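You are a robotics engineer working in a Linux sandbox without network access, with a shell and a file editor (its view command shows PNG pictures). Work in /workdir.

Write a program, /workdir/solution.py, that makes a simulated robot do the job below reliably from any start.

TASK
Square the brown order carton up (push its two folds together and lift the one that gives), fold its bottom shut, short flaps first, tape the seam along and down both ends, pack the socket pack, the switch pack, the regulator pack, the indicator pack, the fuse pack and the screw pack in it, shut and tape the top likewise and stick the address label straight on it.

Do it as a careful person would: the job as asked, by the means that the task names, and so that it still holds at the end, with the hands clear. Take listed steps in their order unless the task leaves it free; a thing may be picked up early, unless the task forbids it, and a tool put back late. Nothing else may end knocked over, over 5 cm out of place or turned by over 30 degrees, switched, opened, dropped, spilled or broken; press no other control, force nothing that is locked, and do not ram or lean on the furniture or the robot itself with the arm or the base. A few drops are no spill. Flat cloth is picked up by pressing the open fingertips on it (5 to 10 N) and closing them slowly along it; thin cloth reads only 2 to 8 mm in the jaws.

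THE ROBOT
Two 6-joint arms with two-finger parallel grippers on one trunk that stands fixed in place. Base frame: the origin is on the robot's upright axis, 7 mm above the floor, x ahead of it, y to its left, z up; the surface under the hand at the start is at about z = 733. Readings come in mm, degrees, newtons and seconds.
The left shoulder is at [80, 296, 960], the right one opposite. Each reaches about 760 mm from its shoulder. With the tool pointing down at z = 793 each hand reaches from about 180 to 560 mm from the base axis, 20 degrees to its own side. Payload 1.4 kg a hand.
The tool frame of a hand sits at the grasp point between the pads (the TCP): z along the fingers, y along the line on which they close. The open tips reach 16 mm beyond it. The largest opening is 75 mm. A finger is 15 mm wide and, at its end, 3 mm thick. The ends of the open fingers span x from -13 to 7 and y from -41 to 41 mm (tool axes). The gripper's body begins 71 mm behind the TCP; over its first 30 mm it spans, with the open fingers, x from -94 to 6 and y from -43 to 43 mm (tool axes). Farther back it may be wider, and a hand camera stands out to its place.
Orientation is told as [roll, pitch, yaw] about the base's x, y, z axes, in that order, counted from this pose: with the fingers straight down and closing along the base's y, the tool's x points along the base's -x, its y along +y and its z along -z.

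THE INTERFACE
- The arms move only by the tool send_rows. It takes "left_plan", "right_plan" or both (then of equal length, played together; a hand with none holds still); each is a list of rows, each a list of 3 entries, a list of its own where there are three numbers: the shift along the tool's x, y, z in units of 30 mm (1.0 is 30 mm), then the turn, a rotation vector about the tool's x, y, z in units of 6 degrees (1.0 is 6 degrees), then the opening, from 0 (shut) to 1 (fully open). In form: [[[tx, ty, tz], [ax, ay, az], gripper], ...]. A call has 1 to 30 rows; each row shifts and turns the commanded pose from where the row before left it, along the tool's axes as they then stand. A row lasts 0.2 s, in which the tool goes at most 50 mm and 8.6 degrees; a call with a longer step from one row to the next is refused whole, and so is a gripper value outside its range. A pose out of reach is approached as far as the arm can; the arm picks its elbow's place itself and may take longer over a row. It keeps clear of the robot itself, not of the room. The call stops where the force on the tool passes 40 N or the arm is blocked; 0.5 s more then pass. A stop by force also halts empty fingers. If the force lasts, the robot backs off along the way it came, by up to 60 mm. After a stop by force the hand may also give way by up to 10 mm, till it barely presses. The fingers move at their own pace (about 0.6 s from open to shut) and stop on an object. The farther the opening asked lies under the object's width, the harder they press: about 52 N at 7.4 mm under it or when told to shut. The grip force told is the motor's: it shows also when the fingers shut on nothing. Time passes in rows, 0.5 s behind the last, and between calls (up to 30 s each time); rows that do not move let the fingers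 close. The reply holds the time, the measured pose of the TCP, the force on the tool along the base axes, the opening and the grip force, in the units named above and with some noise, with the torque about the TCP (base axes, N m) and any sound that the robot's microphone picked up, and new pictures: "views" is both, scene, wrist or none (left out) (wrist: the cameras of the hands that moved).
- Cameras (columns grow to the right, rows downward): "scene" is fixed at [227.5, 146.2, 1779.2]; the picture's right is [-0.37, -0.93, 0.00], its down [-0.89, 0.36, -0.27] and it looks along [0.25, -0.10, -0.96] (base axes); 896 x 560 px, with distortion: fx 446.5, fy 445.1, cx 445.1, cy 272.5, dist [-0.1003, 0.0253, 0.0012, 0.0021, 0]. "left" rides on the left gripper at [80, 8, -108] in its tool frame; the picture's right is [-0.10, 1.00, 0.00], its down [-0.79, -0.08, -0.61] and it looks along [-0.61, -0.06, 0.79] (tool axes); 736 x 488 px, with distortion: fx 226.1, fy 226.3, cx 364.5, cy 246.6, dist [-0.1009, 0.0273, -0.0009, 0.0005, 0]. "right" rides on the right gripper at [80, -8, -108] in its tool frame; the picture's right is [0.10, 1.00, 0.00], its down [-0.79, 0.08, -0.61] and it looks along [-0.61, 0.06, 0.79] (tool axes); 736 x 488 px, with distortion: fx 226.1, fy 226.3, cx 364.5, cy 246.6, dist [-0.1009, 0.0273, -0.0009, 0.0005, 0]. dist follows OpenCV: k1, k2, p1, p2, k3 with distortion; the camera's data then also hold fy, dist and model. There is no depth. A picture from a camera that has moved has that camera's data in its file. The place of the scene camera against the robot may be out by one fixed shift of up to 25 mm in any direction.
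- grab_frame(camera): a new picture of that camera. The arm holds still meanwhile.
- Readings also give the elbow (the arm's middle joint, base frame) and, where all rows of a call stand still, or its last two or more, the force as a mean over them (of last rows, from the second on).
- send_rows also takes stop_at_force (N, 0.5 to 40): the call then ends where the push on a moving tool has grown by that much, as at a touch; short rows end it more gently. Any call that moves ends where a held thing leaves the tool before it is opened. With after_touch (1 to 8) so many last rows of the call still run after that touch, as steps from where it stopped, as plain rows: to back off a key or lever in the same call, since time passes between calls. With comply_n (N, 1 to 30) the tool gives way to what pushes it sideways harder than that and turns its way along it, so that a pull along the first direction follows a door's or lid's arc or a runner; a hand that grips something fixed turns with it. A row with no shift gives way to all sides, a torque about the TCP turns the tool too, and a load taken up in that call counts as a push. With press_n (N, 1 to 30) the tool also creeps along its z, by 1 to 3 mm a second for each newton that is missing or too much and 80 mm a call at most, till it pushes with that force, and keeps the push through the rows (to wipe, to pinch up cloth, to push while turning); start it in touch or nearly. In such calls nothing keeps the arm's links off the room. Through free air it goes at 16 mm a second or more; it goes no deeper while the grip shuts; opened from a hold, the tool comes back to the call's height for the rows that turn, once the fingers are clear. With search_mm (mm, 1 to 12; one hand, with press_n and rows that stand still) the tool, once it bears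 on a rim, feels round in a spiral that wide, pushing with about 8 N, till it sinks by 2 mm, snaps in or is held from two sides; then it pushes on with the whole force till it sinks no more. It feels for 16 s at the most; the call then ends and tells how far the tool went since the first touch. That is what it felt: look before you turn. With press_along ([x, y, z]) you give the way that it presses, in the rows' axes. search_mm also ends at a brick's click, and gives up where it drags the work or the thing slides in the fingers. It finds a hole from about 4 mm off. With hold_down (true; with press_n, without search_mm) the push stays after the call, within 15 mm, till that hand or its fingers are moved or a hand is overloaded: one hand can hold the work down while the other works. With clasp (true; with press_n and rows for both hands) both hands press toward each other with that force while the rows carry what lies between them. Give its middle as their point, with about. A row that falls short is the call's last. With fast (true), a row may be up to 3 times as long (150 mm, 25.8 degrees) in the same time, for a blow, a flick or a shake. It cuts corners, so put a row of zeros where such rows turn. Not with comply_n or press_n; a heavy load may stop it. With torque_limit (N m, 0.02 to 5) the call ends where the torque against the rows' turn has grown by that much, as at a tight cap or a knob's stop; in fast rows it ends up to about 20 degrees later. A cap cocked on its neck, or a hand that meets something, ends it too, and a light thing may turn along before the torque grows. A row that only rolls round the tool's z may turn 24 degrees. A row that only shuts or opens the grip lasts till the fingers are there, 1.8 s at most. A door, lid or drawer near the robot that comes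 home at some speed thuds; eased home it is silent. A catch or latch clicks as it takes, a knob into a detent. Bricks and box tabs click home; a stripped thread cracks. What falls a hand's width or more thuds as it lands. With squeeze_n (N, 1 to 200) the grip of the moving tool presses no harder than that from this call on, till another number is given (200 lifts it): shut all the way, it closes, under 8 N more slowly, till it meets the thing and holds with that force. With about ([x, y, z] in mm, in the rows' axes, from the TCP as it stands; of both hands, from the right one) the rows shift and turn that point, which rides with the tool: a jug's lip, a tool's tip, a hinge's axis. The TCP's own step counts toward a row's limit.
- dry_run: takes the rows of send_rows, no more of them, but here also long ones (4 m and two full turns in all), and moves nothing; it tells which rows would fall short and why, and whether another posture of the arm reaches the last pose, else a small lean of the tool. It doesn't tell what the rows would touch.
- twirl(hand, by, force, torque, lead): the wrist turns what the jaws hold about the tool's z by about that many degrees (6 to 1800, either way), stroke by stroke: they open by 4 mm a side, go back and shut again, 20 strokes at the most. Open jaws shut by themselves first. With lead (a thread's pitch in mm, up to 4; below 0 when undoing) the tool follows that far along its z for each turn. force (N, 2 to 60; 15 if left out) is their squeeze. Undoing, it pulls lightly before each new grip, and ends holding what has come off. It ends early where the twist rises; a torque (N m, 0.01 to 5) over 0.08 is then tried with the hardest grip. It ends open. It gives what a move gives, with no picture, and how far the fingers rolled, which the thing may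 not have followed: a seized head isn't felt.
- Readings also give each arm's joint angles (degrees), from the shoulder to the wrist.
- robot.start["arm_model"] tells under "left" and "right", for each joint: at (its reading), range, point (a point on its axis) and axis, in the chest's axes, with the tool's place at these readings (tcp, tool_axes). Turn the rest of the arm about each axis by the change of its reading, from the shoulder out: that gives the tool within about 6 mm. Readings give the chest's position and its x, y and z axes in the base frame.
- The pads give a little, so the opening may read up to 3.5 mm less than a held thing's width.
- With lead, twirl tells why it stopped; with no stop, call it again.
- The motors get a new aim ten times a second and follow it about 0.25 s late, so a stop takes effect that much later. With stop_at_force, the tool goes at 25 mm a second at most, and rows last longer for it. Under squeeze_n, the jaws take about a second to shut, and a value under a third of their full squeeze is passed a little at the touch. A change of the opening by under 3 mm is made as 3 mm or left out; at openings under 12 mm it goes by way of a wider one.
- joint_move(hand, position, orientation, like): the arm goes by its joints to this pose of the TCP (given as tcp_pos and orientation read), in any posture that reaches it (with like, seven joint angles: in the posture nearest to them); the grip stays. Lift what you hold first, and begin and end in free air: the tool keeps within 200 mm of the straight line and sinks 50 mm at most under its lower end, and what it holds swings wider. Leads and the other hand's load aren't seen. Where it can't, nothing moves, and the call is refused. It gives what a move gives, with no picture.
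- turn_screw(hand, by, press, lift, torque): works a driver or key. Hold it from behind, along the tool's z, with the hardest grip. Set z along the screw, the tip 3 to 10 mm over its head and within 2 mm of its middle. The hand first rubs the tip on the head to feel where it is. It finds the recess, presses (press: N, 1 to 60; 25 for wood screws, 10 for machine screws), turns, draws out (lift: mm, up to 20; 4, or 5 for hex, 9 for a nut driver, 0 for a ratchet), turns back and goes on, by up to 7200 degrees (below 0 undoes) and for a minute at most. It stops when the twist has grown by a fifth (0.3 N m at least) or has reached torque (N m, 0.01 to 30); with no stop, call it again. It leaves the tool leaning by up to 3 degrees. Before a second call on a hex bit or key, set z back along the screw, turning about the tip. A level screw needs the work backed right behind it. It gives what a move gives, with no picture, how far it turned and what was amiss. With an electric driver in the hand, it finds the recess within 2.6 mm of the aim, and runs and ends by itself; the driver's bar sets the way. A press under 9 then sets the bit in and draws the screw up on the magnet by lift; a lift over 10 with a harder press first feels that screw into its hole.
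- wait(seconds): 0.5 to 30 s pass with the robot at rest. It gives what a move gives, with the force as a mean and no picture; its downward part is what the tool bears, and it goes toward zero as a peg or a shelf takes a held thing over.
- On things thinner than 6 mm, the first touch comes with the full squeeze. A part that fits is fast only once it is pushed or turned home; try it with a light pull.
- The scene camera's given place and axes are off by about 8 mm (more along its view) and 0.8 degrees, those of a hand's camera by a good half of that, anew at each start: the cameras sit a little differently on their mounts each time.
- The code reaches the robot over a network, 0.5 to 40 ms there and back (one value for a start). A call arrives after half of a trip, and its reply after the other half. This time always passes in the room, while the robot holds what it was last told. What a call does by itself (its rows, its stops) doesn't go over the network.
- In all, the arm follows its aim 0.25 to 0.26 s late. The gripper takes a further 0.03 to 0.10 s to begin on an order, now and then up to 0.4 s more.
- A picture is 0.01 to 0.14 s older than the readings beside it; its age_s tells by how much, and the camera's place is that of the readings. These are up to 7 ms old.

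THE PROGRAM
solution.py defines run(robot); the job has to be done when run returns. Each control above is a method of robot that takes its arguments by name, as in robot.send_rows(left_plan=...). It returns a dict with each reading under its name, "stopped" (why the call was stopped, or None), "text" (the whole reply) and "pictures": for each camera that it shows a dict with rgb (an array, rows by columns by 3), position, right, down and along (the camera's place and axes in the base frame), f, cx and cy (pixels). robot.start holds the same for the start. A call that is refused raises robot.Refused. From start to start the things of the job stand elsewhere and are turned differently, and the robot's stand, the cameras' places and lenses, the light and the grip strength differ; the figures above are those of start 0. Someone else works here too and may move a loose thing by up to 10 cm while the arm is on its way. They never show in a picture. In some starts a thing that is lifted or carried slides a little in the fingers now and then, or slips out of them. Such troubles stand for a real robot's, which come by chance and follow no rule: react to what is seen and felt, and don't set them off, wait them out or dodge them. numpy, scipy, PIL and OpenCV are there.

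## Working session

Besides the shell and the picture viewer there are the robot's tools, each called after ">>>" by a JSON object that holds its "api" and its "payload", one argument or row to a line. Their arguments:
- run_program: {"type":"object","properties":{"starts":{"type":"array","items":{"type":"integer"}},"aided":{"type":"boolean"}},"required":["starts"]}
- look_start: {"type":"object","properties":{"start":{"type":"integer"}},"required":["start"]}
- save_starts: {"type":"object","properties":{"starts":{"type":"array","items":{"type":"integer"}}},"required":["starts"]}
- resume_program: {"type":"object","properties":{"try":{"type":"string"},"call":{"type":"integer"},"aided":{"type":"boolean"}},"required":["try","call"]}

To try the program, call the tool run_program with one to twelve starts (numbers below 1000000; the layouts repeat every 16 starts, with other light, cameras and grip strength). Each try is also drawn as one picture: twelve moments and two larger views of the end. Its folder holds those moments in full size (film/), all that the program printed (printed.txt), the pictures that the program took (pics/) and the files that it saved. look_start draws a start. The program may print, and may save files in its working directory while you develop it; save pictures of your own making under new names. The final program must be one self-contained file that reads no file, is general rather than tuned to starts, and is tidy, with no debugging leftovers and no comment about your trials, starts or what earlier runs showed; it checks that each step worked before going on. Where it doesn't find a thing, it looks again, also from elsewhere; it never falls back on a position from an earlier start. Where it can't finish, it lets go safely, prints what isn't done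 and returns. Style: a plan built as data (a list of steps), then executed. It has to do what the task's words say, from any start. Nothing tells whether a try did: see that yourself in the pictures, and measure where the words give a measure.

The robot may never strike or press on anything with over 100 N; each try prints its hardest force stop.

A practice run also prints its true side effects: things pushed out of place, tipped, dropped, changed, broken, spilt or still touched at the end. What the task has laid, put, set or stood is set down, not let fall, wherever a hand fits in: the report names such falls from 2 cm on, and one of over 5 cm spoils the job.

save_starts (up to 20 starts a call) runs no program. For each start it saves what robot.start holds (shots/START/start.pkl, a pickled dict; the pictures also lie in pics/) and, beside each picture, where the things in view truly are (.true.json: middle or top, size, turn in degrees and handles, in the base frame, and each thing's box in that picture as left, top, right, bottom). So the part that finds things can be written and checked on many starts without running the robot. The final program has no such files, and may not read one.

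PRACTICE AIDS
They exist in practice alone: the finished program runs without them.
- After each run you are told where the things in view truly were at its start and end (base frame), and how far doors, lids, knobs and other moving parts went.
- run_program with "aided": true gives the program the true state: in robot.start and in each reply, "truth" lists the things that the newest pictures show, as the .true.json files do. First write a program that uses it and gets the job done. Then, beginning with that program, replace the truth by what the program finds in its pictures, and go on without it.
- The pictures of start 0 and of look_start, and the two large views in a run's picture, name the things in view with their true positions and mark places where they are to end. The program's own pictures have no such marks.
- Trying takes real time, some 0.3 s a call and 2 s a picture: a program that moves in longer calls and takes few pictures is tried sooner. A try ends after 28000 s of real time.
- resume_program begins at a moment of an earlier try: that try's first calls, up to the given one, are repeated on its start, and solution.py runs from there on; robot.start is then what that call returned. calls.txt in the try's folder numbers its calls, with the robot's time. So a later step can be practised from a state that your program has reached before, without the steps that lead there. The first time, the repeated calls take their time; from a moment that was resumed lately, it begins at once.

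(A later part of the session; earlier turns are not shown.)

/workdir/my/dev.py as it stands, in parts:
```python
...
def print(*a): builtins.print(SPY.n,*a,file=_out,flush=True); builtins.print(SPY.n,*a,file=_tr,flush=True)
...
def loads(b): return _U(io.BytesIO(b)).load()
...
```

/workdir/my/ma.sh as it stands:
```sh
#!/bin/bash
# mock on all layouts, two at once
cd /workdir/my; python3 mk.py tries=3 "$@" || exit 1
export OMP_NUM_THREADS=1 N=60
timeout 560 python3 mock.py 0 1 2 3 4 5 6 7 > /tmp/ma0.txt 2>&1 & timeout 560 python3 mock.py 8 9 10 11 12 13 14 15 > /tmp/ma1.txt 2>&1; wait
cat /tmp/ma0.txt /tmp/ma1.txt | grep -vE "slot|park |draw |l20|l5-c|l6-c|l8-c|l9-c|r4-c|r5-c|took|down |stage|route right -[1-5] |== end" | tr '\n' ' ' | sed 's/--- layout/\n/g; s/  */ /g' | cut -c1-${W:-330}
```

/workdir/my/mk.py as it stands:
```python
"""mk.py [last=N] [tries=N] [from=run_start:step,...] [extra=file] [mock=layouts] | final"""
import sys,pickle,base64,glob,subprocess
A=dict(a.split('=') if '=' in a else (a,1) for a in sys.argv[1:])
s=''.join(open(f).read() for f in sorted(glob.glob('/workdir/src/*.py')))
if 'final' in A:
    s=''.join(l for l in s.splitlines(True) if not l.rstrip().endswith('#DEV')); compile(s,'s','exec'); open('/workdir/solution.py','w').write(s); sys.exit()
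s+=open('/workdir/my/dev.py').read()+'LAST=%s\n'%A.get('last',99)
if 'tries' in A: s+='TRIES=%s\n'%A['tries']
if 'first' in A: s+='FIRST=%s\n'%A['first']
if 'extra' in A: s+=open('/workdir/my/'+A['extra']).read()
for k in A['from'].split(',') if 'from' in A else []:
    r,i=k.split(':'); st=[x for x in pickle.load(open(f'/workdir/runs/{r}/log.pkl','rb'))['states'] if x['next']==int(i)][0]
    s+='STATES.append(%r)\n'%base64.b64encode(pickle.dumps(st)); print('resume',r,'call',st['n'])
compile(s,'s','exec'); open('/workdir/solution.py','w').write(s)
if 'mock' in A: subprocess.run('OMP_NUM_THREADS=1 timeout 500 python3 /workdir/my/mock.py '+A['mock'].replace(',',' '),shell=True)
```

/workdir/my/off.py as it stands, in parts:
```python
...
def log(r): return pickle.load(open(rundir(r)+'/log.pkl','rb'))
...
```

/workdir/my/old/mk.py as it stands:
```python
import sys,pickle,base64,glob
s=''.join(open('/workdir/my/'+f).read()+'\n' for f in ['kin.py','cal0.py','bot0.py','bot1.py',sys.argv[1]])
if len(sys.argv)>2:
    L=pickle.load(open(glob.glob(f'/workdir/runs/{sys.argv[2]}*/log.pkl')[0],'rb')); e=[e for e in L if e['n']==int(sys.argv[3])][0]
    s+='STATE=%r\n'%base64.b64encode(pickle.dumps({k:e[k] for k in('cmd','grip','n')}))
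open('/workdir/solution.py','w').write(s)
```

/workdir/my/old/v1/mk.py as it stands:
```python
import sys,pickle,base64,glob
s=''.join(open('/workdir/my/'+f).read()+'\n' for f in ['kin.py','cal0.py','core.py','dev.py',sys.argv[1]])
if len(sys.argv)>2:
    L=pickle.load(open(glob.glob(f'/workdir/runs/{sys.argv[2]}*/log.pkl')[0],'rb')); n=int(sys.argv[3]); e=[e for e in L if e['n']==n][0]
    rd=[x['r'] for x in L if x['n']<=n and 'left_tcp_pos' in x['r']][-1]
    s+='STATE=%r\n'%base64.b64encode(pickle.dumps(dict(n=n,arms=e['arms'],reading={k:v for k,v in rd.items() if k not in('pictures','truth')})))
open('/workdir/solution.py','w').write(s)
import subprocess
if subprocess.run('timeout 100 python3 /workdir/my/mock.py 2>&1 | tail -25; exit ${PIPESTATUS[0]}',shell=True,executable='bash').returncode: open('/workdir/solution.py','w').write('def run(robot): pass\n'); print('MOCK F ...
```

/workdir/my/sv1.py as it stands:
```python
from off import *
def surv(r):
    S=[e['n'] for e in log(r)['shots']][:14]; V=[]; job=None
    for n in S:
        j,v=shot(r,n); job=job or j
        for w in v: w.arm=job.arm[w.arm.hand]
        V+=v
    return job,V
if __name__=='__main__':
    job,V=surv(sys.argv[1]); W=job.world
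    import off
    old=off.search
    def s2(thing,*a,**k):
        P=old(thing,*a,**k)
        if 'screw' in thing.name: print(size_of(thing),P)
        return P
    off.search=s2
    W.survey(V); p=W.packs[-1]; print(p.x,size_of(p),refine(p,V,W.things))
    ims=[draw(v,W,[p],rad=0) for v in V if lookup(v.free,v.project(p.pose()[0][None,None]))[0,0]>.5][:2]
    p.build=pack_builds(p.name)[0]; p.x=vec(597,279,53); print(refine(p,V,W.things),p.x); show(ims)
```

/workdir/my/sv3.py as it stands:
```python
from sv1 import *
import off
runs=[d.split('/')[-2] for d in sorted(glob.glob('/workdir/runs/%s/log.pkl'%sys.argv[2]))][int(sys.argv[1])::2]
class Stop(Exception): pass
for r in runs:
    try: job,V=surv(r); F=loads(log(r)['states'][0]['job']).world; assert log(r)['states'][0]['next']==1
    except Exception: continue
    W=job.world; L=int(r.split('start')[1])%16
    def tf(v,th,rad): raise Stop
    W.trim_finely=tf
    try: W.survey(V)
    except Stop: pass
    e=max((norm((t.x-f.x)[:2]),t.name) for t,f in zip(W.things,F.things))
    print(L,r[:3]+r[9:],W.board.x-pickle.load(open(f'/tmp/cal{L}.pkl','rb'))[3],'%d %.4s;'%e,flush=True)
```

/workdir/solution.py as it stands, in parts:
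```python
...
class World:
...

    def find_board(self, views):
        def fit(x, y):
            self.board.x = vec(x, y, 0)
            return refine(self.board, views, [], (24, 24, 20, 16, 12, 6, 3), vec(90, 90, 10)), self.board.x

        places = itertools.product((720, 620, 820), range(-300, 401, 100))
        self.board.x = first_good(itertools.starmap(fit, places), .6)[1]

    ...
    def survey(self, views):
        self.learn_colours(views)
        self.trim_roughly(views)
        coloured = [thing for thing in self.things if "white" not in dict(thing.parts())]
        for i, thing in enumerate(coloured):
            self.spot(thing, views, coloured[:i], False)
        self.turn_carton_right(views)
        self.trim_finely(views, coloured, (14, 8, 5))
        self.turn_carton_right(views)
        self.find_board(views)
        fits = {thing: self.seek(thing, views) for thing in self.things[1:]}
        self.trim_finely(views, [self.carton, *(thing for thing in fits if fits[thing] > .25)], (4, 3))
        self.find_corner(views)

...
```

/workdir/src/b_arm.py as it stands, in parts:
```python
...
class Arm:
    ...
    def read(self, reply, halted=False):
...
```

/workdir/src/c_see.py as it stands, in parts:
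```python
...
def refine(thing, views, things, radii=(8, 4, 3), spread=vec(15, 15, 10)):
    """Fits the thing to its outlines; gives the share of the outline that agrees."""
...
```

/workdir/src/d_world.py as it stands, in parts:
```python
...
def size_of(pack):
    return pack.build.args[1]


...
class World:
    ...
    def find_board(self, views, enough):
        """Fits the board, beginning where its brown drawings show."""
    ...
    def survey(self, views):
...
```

```bash
cd /workdir && diff my/old/src091/d_world.py src/d_world.py; cat my/sv5.py my/off.py; ls runs | tr '\n' ' ' | tail -c 1500
```

```text
79c79,80
<     return [("white", block(0, 70, -210, 210, 0, 450))]
---
>     """The board with the instructions, from the middle of its foot."""
>     return [("white", block(0, 2, -211, 211, 6, 307) @ rot(EY, 30).T)]
178,179c179
<         if thing is not self.board:
<             paint(allowed, np.vstack([self.board.corners(), self.board.corners() + 400 * EX]), 0)
---
>         paint(allowed, np.vstack([self.board.corners(), self.board.corners() + 400 * EX]), 0)
182,183d181
<         if thing is self.board:
<             layers, yaws, allowed = {"white": self.level + 10}, range(-24, 25, 3), allowed * (GRID[..., 0] > 540)
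204a203,212
>     def find_board(self, views, enough):
>         """Fits the board, beginning where its brown drawings show."""
>         def fit(x, y):
>             self.board.x = vec(x - 55, y, 0)
>             return refine(self.board, views, [], (24, 24, 20, 16, 12, 6, 3), vec(90, 90, 10)), self.board.x
> 
>         chart = cv2.blur(overhead(views, "brown", self.level + 90), (95, 45)) * (GRID[..., 0] > 620)
>         places = [GRID.reshape(-1, 3)[chart.argmax(), :2], *itertools.product((770, 670, 870), range(-300, 401, 100))]
>         self.board.x = first_good(itertools.starmap(fit, places), enough)[1]
> 
243c251
<         self.spot(self.board, views, [], False)
---
>         self.find_board(views, 0)
248a257
>         self.find_board(views, .6)
251d259
<         self.spot(self.board, views, [], False)
from sv1 import *
import off
for r in sys.argv[1:]:
    job,V=surv(r); W=job.world; F=loads(log(r)['states'][0]['job']).world
    old=W.trim_finely
    def tf(v,th,rad):
        print(r,*['%s%s'%(t.name[:4],(t.x-f.x)[:2]) for t,f in zip(W.things,F.things)]); old(v,th,rad)
    W.trim_finely=tf; W.survey(V)
"""offline loader"""
import pickle,glob,sys,time,os
sys.path.insert(0,'/workdir/my'); os.makedirs('/tmp/off',exist_ok=True); os.chdir('/tmp/off')
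for f in sorted(glob.glob('/workdir/src/*.py'))+['/workdir/my/dev.py']: exec(compile(open(f).read(),f,'exec'))
from builtins import print
SPY=types.SimpleNamespace(n=0,last={})
def rundir(r): return glob.glob(f'/workdir/runs/{r}')[0]
def log(r): return pickle.load(open(rundir(r)+'/log.pkl','rb'))
def shot(r,n):
    """job, views of the pictures taken at call n"""
    S=log(r)['shots']; k=[e['n'] for e in S].index(n); e=S[k]; job=loads(e['job']); SPY.last={'truth':list(e['truth'].values())}
    ids=sorted({os.path.basename(f).split('_')[0] for f in glob.glob(rundir(r)+'/pics/*.png')},key=int)[-len(S):]
    V=[View(dict(p,rgb=cv2.imread(f'{rundir(r)}/pics/{ids[k]}_{h}.png')[...,::-1].copy()),job.arm[h],job.other(h)) for h,p in e['pictures'].items()]
    return job,job.world.balance(V) if job.world.grey else V
def load(s):
    L=pickle.load(open(glob.glob(f'/workdir/runs/{"059" if s<8 else "060"}_start{s}/log.pkl')[0],'rb')); T={t['name']:t for e in L for t in e['r'].get('truth',[])}
    A={h:Arm(h,L[0]['r']) for h in HANDS}; V=[]
    for e in L:
        if 'left' not in e['r'].get('pictures',{}): continue
        for h,a in A.items(): a.sent=e['arms'][h]['sent']; a.read(e['r'])
        for h,o in zip(HANDS,HANDS[::-1]): V.append(View(e['r']['pictures'][h],A[h],A[o]))
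    return A,V,T
def draw(v,W,things=None,k=1,rad=3):
    i=cv2.resize(v.rgb,None,fx=k,fy=k,interpolation=cv2.INTER_CUBIC); eye=v.pose()[0]
    for t in things or W.things:
        for c,sd in t.parts():
            C=sd.reshape(-1,3)
            for a,b in outline(sd,eye):
                P=(v.project(np.linspace(C[a],C[b],8))+.5)*k-.5; P=P[abs(P).max(1)<3000]
                if len(P)>1: cv2.polylines(i,[(P*16).astype(np.int32)],False,(0,255,255),1,cv2.LINE_AA,4)
        if rad:
            for r in edges(v,t,W.things,rad)[0][2]: cv2.circle(i,tuple(((r[:2]/r[2]*v.focus+v.middle+.5)*k).astype(int).tolist()),2,(255,0,255),-1)
    return i
def show(ims,cols=2):
    ims=list(ims); ims+=[0*ims[0]]*(-len(ims)%cols); cv2.imwrite('/workdir/my/m.png',np.vstack([np.hstack(ims[i:i+cols]) for i in range(0,len(ims),cols)])[...,::-1])
def mockjob(L):
    job=Job(types.SimpleNamespace(start=pickle.load(open(f'/workdir/shots/{L}/start.pkl','rb')))); W=job.world
    W.level,X,tr,W.board.x,W.corner=pickle.load(open(f'/tmp/cal{L}.pkl','rb'))
    for t,x in zip(W.things,X): t.x=x
    for a,x in zip(W.arms.values(),tr): a.trim=x
    job.station=choose_station(W); return job
def freefit(v,W):
    p0,R0=v.pose(); best=(-1,)
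    things=[t for t in W.things if not t.holder]; C=[t.corners() for t in things]
    for s in ((0,0,0),(12,0,0),(12,0,-12),(0,0,-12),(22,0,-5)):
        x=vec(*s,0,0,0)
        for rad in (14,9,6,4,3):
            v.pose=lambda x=x:(p0+x[:3],from_rotvec(x[3:])@R0)
            M=[edges(v,t,W.things,rad)[0] for t in things]
            x,r=solve(lambda x:np.concatenate([misses((p0+x[:3],from_rotvec(x[3:])@R0),c,m) for c,m in zip(C,M)]),x,vec(15,15,15,3,3,3),max(.8,rad/5),3,np.zeros(6))
        best=max(best,(np.exp(-r*r/2).sum(),list(x)))
    x=vec(*best[1]); v.pose=lambda:(p0+x[:3],from_rotvec(x[3:])@R0); tcp=v.arm.place(v.q)[0]
    return round(best[0]),x,x[:3]+(from_rotvec(x[3:])-np.eye(3))@(tcp-p0)
def plot(x,Y,title='',w=420,h=250):
    im=np.full((h,w,3),255,np.uint8); Y=np.array(Y).reshape(len(x),-1); lo,hi=min(Y.min(),0),max(Y.max(),0); x0,x1=min(x),max(x)
    X=lambda v:int(35+(v-x0)/(x1-x0+1e-9)*(w-45)); Z=lambda v:int(h-20-(v-lo)/(hi-lo+1e-9)*(h-40))
    def ticks(a,b): st=min(s for s in (.1,.2,.5,1,2,5,10,20,50,100,200,500) if (b-a)/s<8); return np.arange(math.ceil(a/st)*st,b+1e-9,st)
    for t in ticks(lo,hi): cv2.line(im,(35,Z(t)),(w,Z(t)),(215,215,215) if t else (120,120,120)); cv2.putText(im,'%g'%round(t,1),(2,Z(t)+4),0,.4,(0,0,0))
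    for t in ticks(x0,x1): cv2.line(im,(X(t),15),(X(t),h-15),(215,215,215)); cv2.putText(im,'%g'%round(t,1),(X(t)-10,h-3),0,.4,(0,0,0))
    for y,c in zip(Y.T,((255,0,0),(0,160,0),(0,0,255),(200,150,0))):
        for a,b in zip(x,y): cv2.circle(im,(X(a),Z(b)),2,c,-1)
    cv2.putText(im,title,(40,12),0,.45,(0,0,0)); return im
start13 062_start5 063_start0 063_start3 063_start5 064_start13 064_start5 064_start9 065_start13 065_start5 065_start9 066_start13 067_start13 068_start13 069_start9 070_start9 071_start9 072_start9 073_start9 074_start9 075_start9 076_start9 077_start9 078_start16 078_start17 078_start18 078_start19 078_start20 078_start23 079_start11 080_start21 080_start22 080_start24 080_start26 080_start27 080_start28 080_start29 080_start30 080_start31 080_start32 080_start33 080_start39 081_start22 082_start34 082_start35 082_start36 082_start37 082_start40 082_start41 082_start42 082_start43 082_start45 082_start46 082_start47 082_start48 083_start22 083_start26 083_start29 083_start30 083_start34 083_start41 083_start42 083_start43 083_start45 083_start46 083_start47 083_start48 084_start0 084_start13 084_start2 084_start3 084_start7 084_start9 085_start49 085_start50 085_start51 085_start52 085_start53 085_start54 085_start55 085_start56 085_start57 085_start58 085_start59 085_start60 086_start61 086_start62 086_start63 086_start64 086_start65 086_start66 086_start67 086_start68 086_start69 086_start71 086_start72 086_start75 087_start61 087_start63 087_start65 087_start67 087_start75 087_start76 087_start77 087_start78 087_start80 087_start82 087_start86 087_start89 088_start65 089_start75 090_start72 091_start100 091_start101 091_start102 091_start103 091_start104 091_start105 091_start106 091_start107 091_start108 091_start109 091_start110 091_start111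 092_start103 092_start108 
```

```bash
cd /workdir && grep -n "def first_good" -A14 src/*.py; python3 - <<'E'
import sys; sys.path.insert(0,'my')
s=open('src/d_world.py').read()
s=s.replace("def find_board(self, views, enough):","def find_board(self, views):").replace("places), enough)[1]","places), .6)[1]").replace("self.find_board(views, 0)","self.find_board(views)").replace("self.find_board(views, .6)","self.find_board(views)")
open('src/d_world.py','w').write(s)
E
cd my; export OMP_NUM_THREADS=1; (time timeout 560 python3 sv3.py 0 '0[89][2567]_*') > /tmp/a0.txt 2>&1 & timeout 560 python3 sv3.py 1 '0[89][2567]_*' > /tmp/a1.txt 2>&1; wait; cat /tmp/a0.txt /tmp/a1.txt | sort -n
```

```text
src/a_kin.py:118:def first_good(rated, enough):
src/a_kin.py-119-    """Of pairs of a rating and a choice, the first that is good enough, or else the best."""
src/a_kin.py-120-    best = (-np.inf, None)
src/a_kin.py-121-    for pair in rated:
src/a_kin.py-122-        best = max(best, pair, key=lambda entry: entry[0])
src/a_kin.py-123-        if best[0] >= enough:
src/a_kin.py-124-            break
src/a_kin.py-125-    return best
src/a_kin.py-126-
src/a_kin.py-127-
src/a_kin.py-128-def solve(residuals, x, spread, noise, rounds=3, centre=None):
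src/a_kin.py-129-    """Robust Gauss-Newton fit, each parameter tied to its centre with the given spread."""
src/a_kin.py-130-    x = np.array(x, float)
src/a_kin.py-131-    centre = x.copy() if centre is None else centre
src/a_kin.py-132-    for _ in range(rounds):

0 08664 [0 6 -3] 14 sock;
0 08780 [-3 7 -3] 22 sock;
real	5m15.063s
sys	0m1.157s
user	5m11.141s
1 08549 [2 -3 1] 14 fuse;
1 08665 [10 1 2] 14 fuse;
1 08765 [3 -1 1] 9 fuse;
2 08550 [-11 13 1] 16 indi;
2 08666 [-2 -2 -1] 17 indi;
2 08782 [11 -3 -0] 17 indi;
3 08551 [4 -7 0] 19 indi;
3 08667 [2 2 1] 9 indi;
3 08767 [2 2 1] 9 indi;
4 08236 [1 1 4] 12 cart;
4 08552 [1 6 4] 10 indi;
4 08668 [0 1 3] 12 labe;
5 08237 [15 -0 -3] 30 regu;
5 08553 [19 3 -3] 22 regu;
5 08669 [15 7 -2] 20 regu;
6 08554 [5 -3 -2] 10 fuse;
6 08786 [13 4 -2] 10 sock;
7 08555 [-10 -6 3] 19 fuse;
7 08671 [-11 -8 2] 20 fuse;
7 092103 [0 1 1] 13 labe;
8 08556 [3 -2 0] 11 indi;
8 08672 [5 -4 0] 6 indi;
9 08557 [9 -12 -0] 17 indi;
9 08789 [11 -11 0] 21 regu;
10 08558 [-16 2 -2] 25 fuse;
11 08559 [-1 2 4] 22 regu;
11 08675 [7 5 2] 27 regu;
11 08775 [9 7 2] 26 regu;
12 08560 [25 1 2] 31 fuse;
12 08776 [6 -5 2] 19 fuse;
12 092108 [27 6 3] 588 scre;
13 08661 [5 -1 1] 24 fuse;
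13 08761 [5 -1 1] 24 fuse;
13 08777 [5 -1 -0] 20 fuse;
14 08246 [17 1 2] 24 regu;
14 08662 [4 -1 2] 20 regu;
14 08778 [8 -1 2] 25 regu;
15 08247 [9 -1 0] 6 fuse;
15 08663 [2 -7 0] 9 fuse;
15 08763 [2 -6 0] 12 fuse;
```

```bash
cd /workdir/my; cat > sv6.py <<'E'
from sv1 import *
import off
r=sys.argv[1]
job,V=surv(r); W=job.world; F=loads(log(r)['states'][0]['job']).world
old=W.trim_finely
def tf(v,th,rad):
    print([t.name[:4] for t in th], W.packs[-1].x, F.packs[-1].x, W.board.x); old(v,th,rad)
W.trim_finely=tf
o=off.search
def s2(thing,*a,**k):
    P=o(thing,*a,**k)
    if 'screw' in thing.name: print(size_of(thing),P)
    return P
off.search=s2
W.survey(V); print(W.packs[-1].x, refine(W.packs[-1],V,W.things)); print([t.x for t in W.things])
E
python3 sv6.py 092_start108
```

```text
(40, 55, 30) [array([576, 292, 48])]
['cart', 'tape', 'labe', 'sock', 'swit', 'regu', 'indi', 'fuse', 'scre'] [576 292 48] [753 -269 55] [743 -86 9]
(40, 55, 30) [array([596, 280, 48])]
(30, 55, 40) [array([592, 280, 54])]
(30, 40, 55) [array([584, 280, 60])]
['cart', 'tape', 'labe', 'sock', 'swit', 'regu', 'indi', 'fuse', 'scre'] [597 280 53] [753 -269 55] [722 -93 7]
[597 279 53] 0.8217339101593117
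[array([358, 45, 8, 2]), array([399, -267, -4]), array([628, -437, 2]), array([354, 234, 81]), array([348, 474, -52]), array([484, 266, 35]), array([508, 405, -48]), array([634, 128, 59]), array([597, 279, 53])]
```

```bash
cd /workdir && cat src/e_job.py src/h_plan.py
```

```text
# ---------------------------------------------------------------- getting about and looking

HOME = (-10, 0, 90, 60, 90, 0)
VIAS = [HOME, (-30, 10, 90, 10, 60, 0), (15, -10, 80, 50, 90, 0)]
# Postures that show the table from many sides, so that the arms' own errors come out.
SURVEY = [(12, 14, 147, -34, 43, 58), (52, -16, 136, 17, 110, 49), (4, 30, 101, -8, 24, 91), (4, 36, 91, 79, 55, 77),
          (-23, 27, 110, 73, 64, 33), (21, 30, 83, 39, 51, 13), (-19, 40, 78, 67, 26, -78), (-34, -12, 142, -5, 22, -67),
          (-23, 9, 137, -21, 48, -63), (23, 30, 87, 55, 52, -107), (44, -15, 137, 49, 116, -108)]
OVERVIEW = [(20, -8, 112, 60, 128, -96), (40, 9, 70, 79, 119, -101), (1, 14, 50, 78, 118, -79)]


class Job(Rig):
    """The robot together with what it knows of the room."""

    def __init__(self, robot):
        super().__init__(robot)
        self.world = World(self.arm)
        self.station, self.gun_home, self.taped = None, None, NOTHING

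    def other(self, hand):
        return self.right if hand == "left" else self.left

    def scene(self, *without):
        return Scene([BODY, self.world.tabletop(0, 900, -1700, 50, -60, 0), *self.world.solids(*without)])

    def ease(self, hand, ways, scene, skip=TIP_BALLS):
        """How well some poses suit the arm: the least of its room and of twice its joints' slack."""
        arm = self.arm[hand]
        ease = 2 * min(map(arm.slack, ways))
        return ease - 100 if ease < 0 else min(ease, *(scene.room(arm.balls(way)[skip:ARM_BALLS]) for way in ways))

    def easiest(self, hand, make, options, *without, enough=16):
        """Of the options for a function that makes ways, the first that suits well, or else the best."""
        scene = self.scene(*without)
        ease, ways = first_good(((self.ease(hand, ways, scene), ways) for ways in itertools.starmap(make, options)), enough)
        if ease < 8 or VERBOSE: print('  !ease', hand, round(ease))  #DEV
        return ways

    def easiest_pair(self, make, shared, options, *without, enough=16):
        """The same for both hands, which also have to agree on one of the shared options."""
        scene = self.scene(*without)

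        def pair(choice):
            eases, ways = zip(*(first_good(((self.ease(hand, ways, scene), ways) for option in options
                                            for ways in [make(hand, choice, *option)]), enough) for hand in HANDS))
            return min(eases), dict(zip(HANDS, ways))

        ease, ways = first_good(map(pair, shared), enough)
        if ease < 8 or VERBOSE: print('  !ease', round(ease), [(w[0].point, round(-57 * math.asin(w[0].R[2, 2]))) for w in ways.values()])  #DEV
        return ways

    def route(self, hand, goal, others):
        """The shortest chain of joint moves that keeps clear of the room and of the other arm's balls."""
        arm, scene = self.arm[hand], self.scene()
        ends = [arm.goal.but(force=NOTHING), goal]
        vias = [end.but(up * EZ - back * end.R[:, 2]) for end in ends for up, back in ((35, 0), (70, 0), (150, 0), (40, 80))]
        vias += [arm.posture(arm.joints(end) - (0, lift, 0, 0, 0, 0)) for end in ends for lift in (9, 20, 45)]
        nodes = ends + [via.but(grip=goal.grip) for via in vias + list(map(arm.posture, VIAS)) if arm.slack(via) > 1]
        joints = list(map(arm.joints, nodes))

        def rooms(way):
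            grip = goal.grip if norm(way.p - arm.goal.p) > 70 else None
            spheres = arm.balls(way.but(grip=grip))
            return vec(*scene.rooms(spheres), apart(spheres, others) - 15, arm.leeway(arm.joints(way), grip) + 8)

        tight = [(end.p, np.minimum(rooms(end), 16) - 4) for end in ends]

        def needed(way):
            return np.minimum(22, np.min([had + .12 * norm(way.p - p) for p, had in tight], 0))

        @lru_cache(None)
        def spare(i, j):
            ways = map(arm.posture, np.linspace(joints[i], joints[j], 3 + int(length(i, j) / 3)))
            return min((rooms(way) - needed(way)).min() for way in ways)

        def length(i, j):
            return norm((joints[i] - joints[j]) * (1, 1, 1, .6, .5, .4))

        chains = [(0, *between, 1) for count in range(3) for between in itertools.permutations(range(2, len(nodes)), count)]
        chains.sort(key=lambda stops: sum(map(length, stops, stops[1:])) + 5 * len(stops))
        best = first_good(((min(map(spare, stops, stops[1:])), stops) for stops in chains), 0)
        if best[0] < 0 or tight[1][1].min() < 1: print('  !route', hand, round(best[0]), best[1], [round(t[1].min()) + 4 for t in tight], goal.point)  #DEV
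        if best[0] < -25:
            raise Trouble(f"the {hand} hand has no free way")
        return [nodes[i] for i in best[1][1:]]

    def travel(self, **goals):
        """Through free air; both hands go at once where they cannot meet."""
        where = {hand: arm.balls(arm.goal) for hand, arm in self.arm.items()}
        paths = {}
        for hand in sorted(goals, key=lambda hand: -apart(self.arm[hand].balls(goals[hand]), where[self.other(hand).hand])):
            arm = self.arm[hand]
            pace = (28, 4.5) if arm.load[0] > 2 else (38, 6.8)
            paths[hand] = arm.swing(self.route(hand, goals[hand], where[self.other(hand).hand]), *pace)
            where[hand] = arm.balls(goals[hand])
        if len(paths) == 2 and all(apart(*(self.arm[hand].balls(path[min(i, len(path) - 1)]) for hand, path in paths.items())) > 40
                                   for i in range(max(map(len, paths.values())))):
            self.play(paths)
        else:
            for hand, path in paths.items():
                self.play({hand: path})
        for hand in goals:
            if norm(self.arm[hand].point() - self.arm[hand].goal.point) > 18:
                raise Trouble(f"the {hand} hand is held up")

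    def go_home(self, *hands):
        self.travel(**{hand: self.arm[hand].posture(HOME) for hand in hands})

    def shoot(self, *hands):
        pictures = self.pictures(hands)
        return [View(pictures[hand], self.arm[hand], self.other(hand)) for hand in hands]

    def views(self, *hands):
        return self.world.balance(self.shoot(*hands))

    def gaze(self, hand, target):
        """A pose from which the hand's camera looks down on the target."""
        line = (target - shoulder(hand)) * (1, 1, 0)
        radius = np.clip(norm(line) - 310, 150, 280)
        eye = shoulder(hand) * (1, 1, 0) + unit(line) * radius + (self.world.level + 390) * EZ
        return Way(eye, aim(bearing(line), min(76, bearing((norm(line) - radius, eye[2] - target[2])) + 16)), CAMERA, 75)

    def behold(self, thing):
        """Views of a thing from both empty hands."""
        hands = [hand for hand, arm in self.arm.items() if not arm.load[0]]
        self.travel(**{hand: self.gaze(hand, thing.corners().mean(0)) for hand in hands})
        return self.views(*hands)

    def overview(self):
        views, hands = [], [hand for hand, arm in self.arm.items() if not arm.load[0]]
        for q in OVERVIEW:
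            self.travel(**{hand: self.arm[hand].posture(q, 75) for hand in hands})
            views += self.views(*hands)
        return views

    def find(self, thing, views=None):
        """Finds a thing in these views, or from over it, or else from all round."""
        if not any(self.world.find(thing, look()) for look in
                   [lambda: views] * bool(views) + [partial(self.behold, thing), self.overview]):
            raise Trouble(f"the {thing.name} is nowhere to be seen")

    def approach(self, thing, **goals):
        """Goes to poses beside a thing and makes sure that the thing is still there; gives the views from there."""
        before = thing.x.copy()
        self.travel(**goals)
        views = self.views(*goals)
        if self.world.find(thing, views, False):
            return views
        self.find(thing)
        if abs(thing.x - before)[:3].max() > 15:
            raise Trouble(f"the {thing.name} lies elsewhere now")
        self.travel(**goals)
        return self.views(*goals)


def survey(job):
    views = []
    job.swing(**{hand: arm.posture(HOME, 75) for hand, arm in job.arm.items()})
    for q in SURVEY + OVERVIEW:
        job.swing(**{hand: arm.posture(q) for hand, arm in job.arm.items()})
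        views += job.shoot(*HANDS)
    job.world.survey(views)
    job.station = choose_station(job.world)
    for arm in job.arm.values():
        arm.rest()


def choose_station(world):
    """Where the carton is worked on: between the arms, well on the table and clear of the feeder."""
    edge = world.corner[:2] @ cs(world.corner[2]) / cs(world.corner[2])[0]
    x = np.clip(edge + 110, 425, 460)
    return vec(x, max(10, *(y + 305 - max(0, far - x - 100) for far, y, _ in world.feeder.corners())), 0)


# ---------------------------------------------------------------- the label

LABEL_SPOT = vec(28, 0, UPRIGHT_RIM + 2 * BOARD)


def label_place(job):
    """The first place to the left at which the carton leaves the tape gun's own place free."""
    gun, carton = job.world.gun, job.world.carton
    gap = gaps([gun.corners(job.gun_home)])
    places = [vec(job.station[0], y, 0, *carton.x[3:]) for y in range(0, 161, 20)]
    return max(places, key=lambda x: min(45, gap(carton.corners(x)).min()))[:3]


def label_pose(views, origin, axes):
    """Where the label's middle lies in a plane and how it is turned there, if it is there."""
    spots = patch(60, 85)
    chart = np.mean([(lookup(view.rgb, view.project(origin + spots @ axes.T)) / view.grey).min(-1) for view in views], 0)
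    dark, light = np.percentile(chart, (40, 92))
    white = cv2.morphologyEx(np.uint8(chart > .45 * dark + .55 * light), cv2.MORPH_CLOSE, np.ones((9, 9)))
    patches = cv2.findContours(white, cv2.RETR_EXTERNAL, cv2.CHAIN_APPROX_SIMPLE)[0]
    for middle, size, turn in map(cv2.minAreaRect, patches):
        if min(size) > 30: print('   label at', vec(*middle) + spots[0, 0, :2], '%.1f' % wrap(turn, 90), vec(*size), '%.1f %.1f' % (dark, light))  #DEV
        if light > 1.3 * dark and 60 < min(size) < 92 and 85 < max(size) < 140:
            return spots[0, 0] + vec(*middle, wrap(turn, 90))
    return None


def peel_label(job):
    feeder = job.world.feeder

    def peel(pitch):
        return [Way(vec(along - 57, 0, 75.5 + up), aim(0, pitch, 90), TIP, grip).on(*feeder.pose())
                for along, up, grip in ((-45, 45, 75), (-25, 0, 10 + pitch), (15, 2, 10 + pitch), (15, 6, 0), (13, 15, 0),
                                        (9, 25, 0), (0, 35, 0), (-15, 50, 0), (-25, 70, 0), (-25, 150, 0))]

    options = [(20,), (28,), (36,), (44,)]
    job.approach(feeder, right=job.easiest("right", peel, options)[0])
    ways = job.easiest("right", peel, options)
    job.move(8, right=ways[:3])
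    if not attempt(job, "pinch the label", lambda job: job.jaws("right", 0)) or job.right.width > 4:
        job.move(3, right=ways[2].but(-7 * ways[2].R[:, 2], grip=job.right.width + 4))
        job.jaws("right", 0)
    job.move(5, right=ways[3:])
    job.right.load, job.right.cargo = (.02, TIP), vec((0, 0, 45, 40), (0, 0, 85, 40))


def dab(job, along, push):
    """Ways that bring a left fingertip down on the label, so far from its middle."""
    way = Way(LABEL_SPOT + (0, along, 1), aim(-50, 50), PAD, 0).on(*job.world.carton.pose())
    return [way.but(15 * EZ), way, way.but(force=-push * EZ), way, way.but(15 * EZ)]


def lay_label(job):
    """Peels the label off, sees how it hangs in the jaws, lays it straight on the carton and pins it there."""
    carton, seat = job.world.carton, NOTHING

    def held(back, up, grip=0):
        axes = rot(EZ, -seat[2])
        point = LABEL_SPOT - axes @ vec(seat[0], 38 + back, -up)
        return Way(point, axes @ aim(90, 30, 90), TIP, grip).on(*carton.pose())

    if not job.right.load[0]:
        peel_label(job)
    job.approach(carton, left=Way(LABEL_SPOT + (0, 170, 210), aim(-33, 45, 45), CAMERA, 0).on(*carton.pose()),
                 right=held(0, 130))
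    job.move(8, right=held(0, 85))
    slope = carton.pose()[1] @ rot(EX, -33)
    seat = label_pose(job.views("left"), job.right.point(TIP) + 40 * slope[:, 1], slope)
    if seat is None:
        job.right.unload()
        raise Trouble("the label is not in the jaws")
    job.move(8, right=[held(0, 85), held(0, 8)])
    job.right.cargo = job.right.cargo[:0]
    job.travel(left=dab(job, 32, 0)[0].but(25 * EZ))
    job.move(6, left=dab(job, 32, 5) + dab(job, 7, 8)[:3])
    job.jaws("right", 11)
    job.right.unload()
    job.move(4, right=held(60, 8, 11))
    job.move(right=held(90, 50, 11))
    job.move(8, left=dab(job, 7, 0)[3:])


def rub_label(job):
    carton = job.world.carton
    ways = [way for along in (-12, -30, -47, 12, 30, 47) for way in dab(job, along, 5)]
    job.travel(left=ways[0])
    job.move(8, left=ways + [ways[-1].but(35 * EZ)])
    views = job.behold(carton)
    job.find(carton, views)
    origin, axes = carton.pose()
    pose = label_pose(views, origin + axes @ LABEL_SPOT, axes)
    if pose is None or abs(pose[2]) > 6:
        raise Trouble("the label does not lie straight on the carton")


# ---------------------------------------------------------------- the plan

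def station(job):
    return job.station


def closing(end):
    return [(f"set the carton for the {end} flaps", bring_carton, station),
            (f"fold the short {end} flaps", fold_flaps, True),
            (f"turn the carton for the {end} seam", bring_carton, tape_place),
            (f"fold the long {end} flaps", fold_flaps, False),
            (f"tape the {end} seam", tape_seam)]


def make_plan():
    return [("survey the table", survey),
            ("move the tape gun aside", park_gun),
            ("move the packs aside", gather_packs, True),
            ("slide the flat carton to the middle", slide_flat),
            ("bring the packs within reach", gather_packs, False),
            ("square the carton up", square_up),
            ("stand the carton bottom up", roll_over, LYING),
            *closing("bottom"),
            ("set the carton straight", bring_carton, station),
            ("tip the carton on its side", roll_over, UPTURNED),
            ("stand the carton on its bottom", roll_over, TIPPED),
            *((f"pack the {name}", stow, name) for name in PACKS),
            *closing("top"),
            ("set the carton for the label", bring_carton, label_place),
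            ("put the tape gun back", return_gun),
            ("lay the address label on", lay_label),
            ("press the label down", rub_label),
            ("take the hands away", Job.go_home, *HANDS)]


def retreat(job, arm):
    """A pose a little above the hand's present one and, where it can be, back along its fingers."""
    if arm.goal.p[2] > job.world.level + 320:
        return arm.goal
    back = NOTHING if arm.load[0] else 35 * arm.goal.R[:, 2]
    ways = [arm.goal.but(shift) for shift in (25 * EZ - back, 35 * EZ, 35 * EZ + 20 * EX, NOTHING)]
    return max(ways, key=lambda way: min(2, arm.slack(way)))


def let_go(job):
    """After some trouble: eases off, backs away, sets down what is held and looks at everything anew."""
    world = job.world
    held = {thing.holder.hand: thing for thing in world.things if thing.holder}
    for hand, thing in list(held.items()):
        if job.arm[hand].width < thing.grasp.grip - 8:
            part_with(held.pop(hand))
    for arm in job.arm.values():
        arm.rest()
    job.move(**{hand: arm.goal.but(grip=arm.width + 15 if hand not in held and arm.width > arm.grip + 5 else None)
                for hand, arm in job.arm.items()})
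    job.move(15, **{hand: retreat(job, arm) for hand, arm in job.arm.items()})
    job.anchor()
    for thing in held.values():
        put(job, thing, thing.source)
    views = job.behold(world.carton) + job.overview()
    for thing in world.things:
        world.find(thing, views)


def attempt(job, title, *actions):
    try:
        for action in actions:
            action(job)
    except Trouble as trouble:
        print(f"{title}: {trouble}")
        return False
    return True


def carry_out(job, step):
    title, action, *arguments = step

    def act(job):
        action(job, *arguments)

    return attempt(job, title, act) or any(attempt(job, title, let_go, act) for _ in range(TRIES - 1))


TRIES = 6


def run(robot):
    job, plan = Job(robot), make_plan()
    for i, step in enumerate(plan):
        if not carry_out(job, step):
            attempt(job, "let go", let_go)
            print("Not done:", "; ".join(title for title, *_ in plan[i:]))
            return
```

```bash
cd /workdir && bash my/ma.sh
```

```text
 0 
 1 1 high r 129 27 high r 129 
 2 1 high r 129 27 high r 129 
 3 
 4 1 high r 129 27 high r 129 
 5 1 high r 128 6 !limit left [-0 56 68 89 11 -94] [454 153 883] 9 !route right 0 (0, 3, 9, 1) [16, 16] [186 -196 1138] 27 high r 128 
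 6 1 high r 126 27 high r 126 
 7 1 high r 129 15 !near r6-carton -14 27 high r 129 
 8 23 !route left -3 (0, 2, 4, 1) [16, 16] [191 189 1141] 
 9 1 high r 126 27 high r 126 
 10 1 high r 169 27 high r 169 
 11 1 high r 128 9 !route left -2 (0, 3, 4, 1) [14, 16] [214 180 1139] 27 high r 128 
 12 1 high r 129 27 high r 129 
 13 1 high r 129 9 !route right 0 (0, 6, 4, 1) [16, 16] [311 -48 905] 27 high r 129 
 14 1 high r 129 27 high r 129 
 15 1 high r 129 6 !limit left [-0 56 70 89 15 -98] [454 158 879] 13 !near r18-label feeder 1 13 !near r17-label feeder 2 14 !near r18-label feeder 1 27 high r 129 
```

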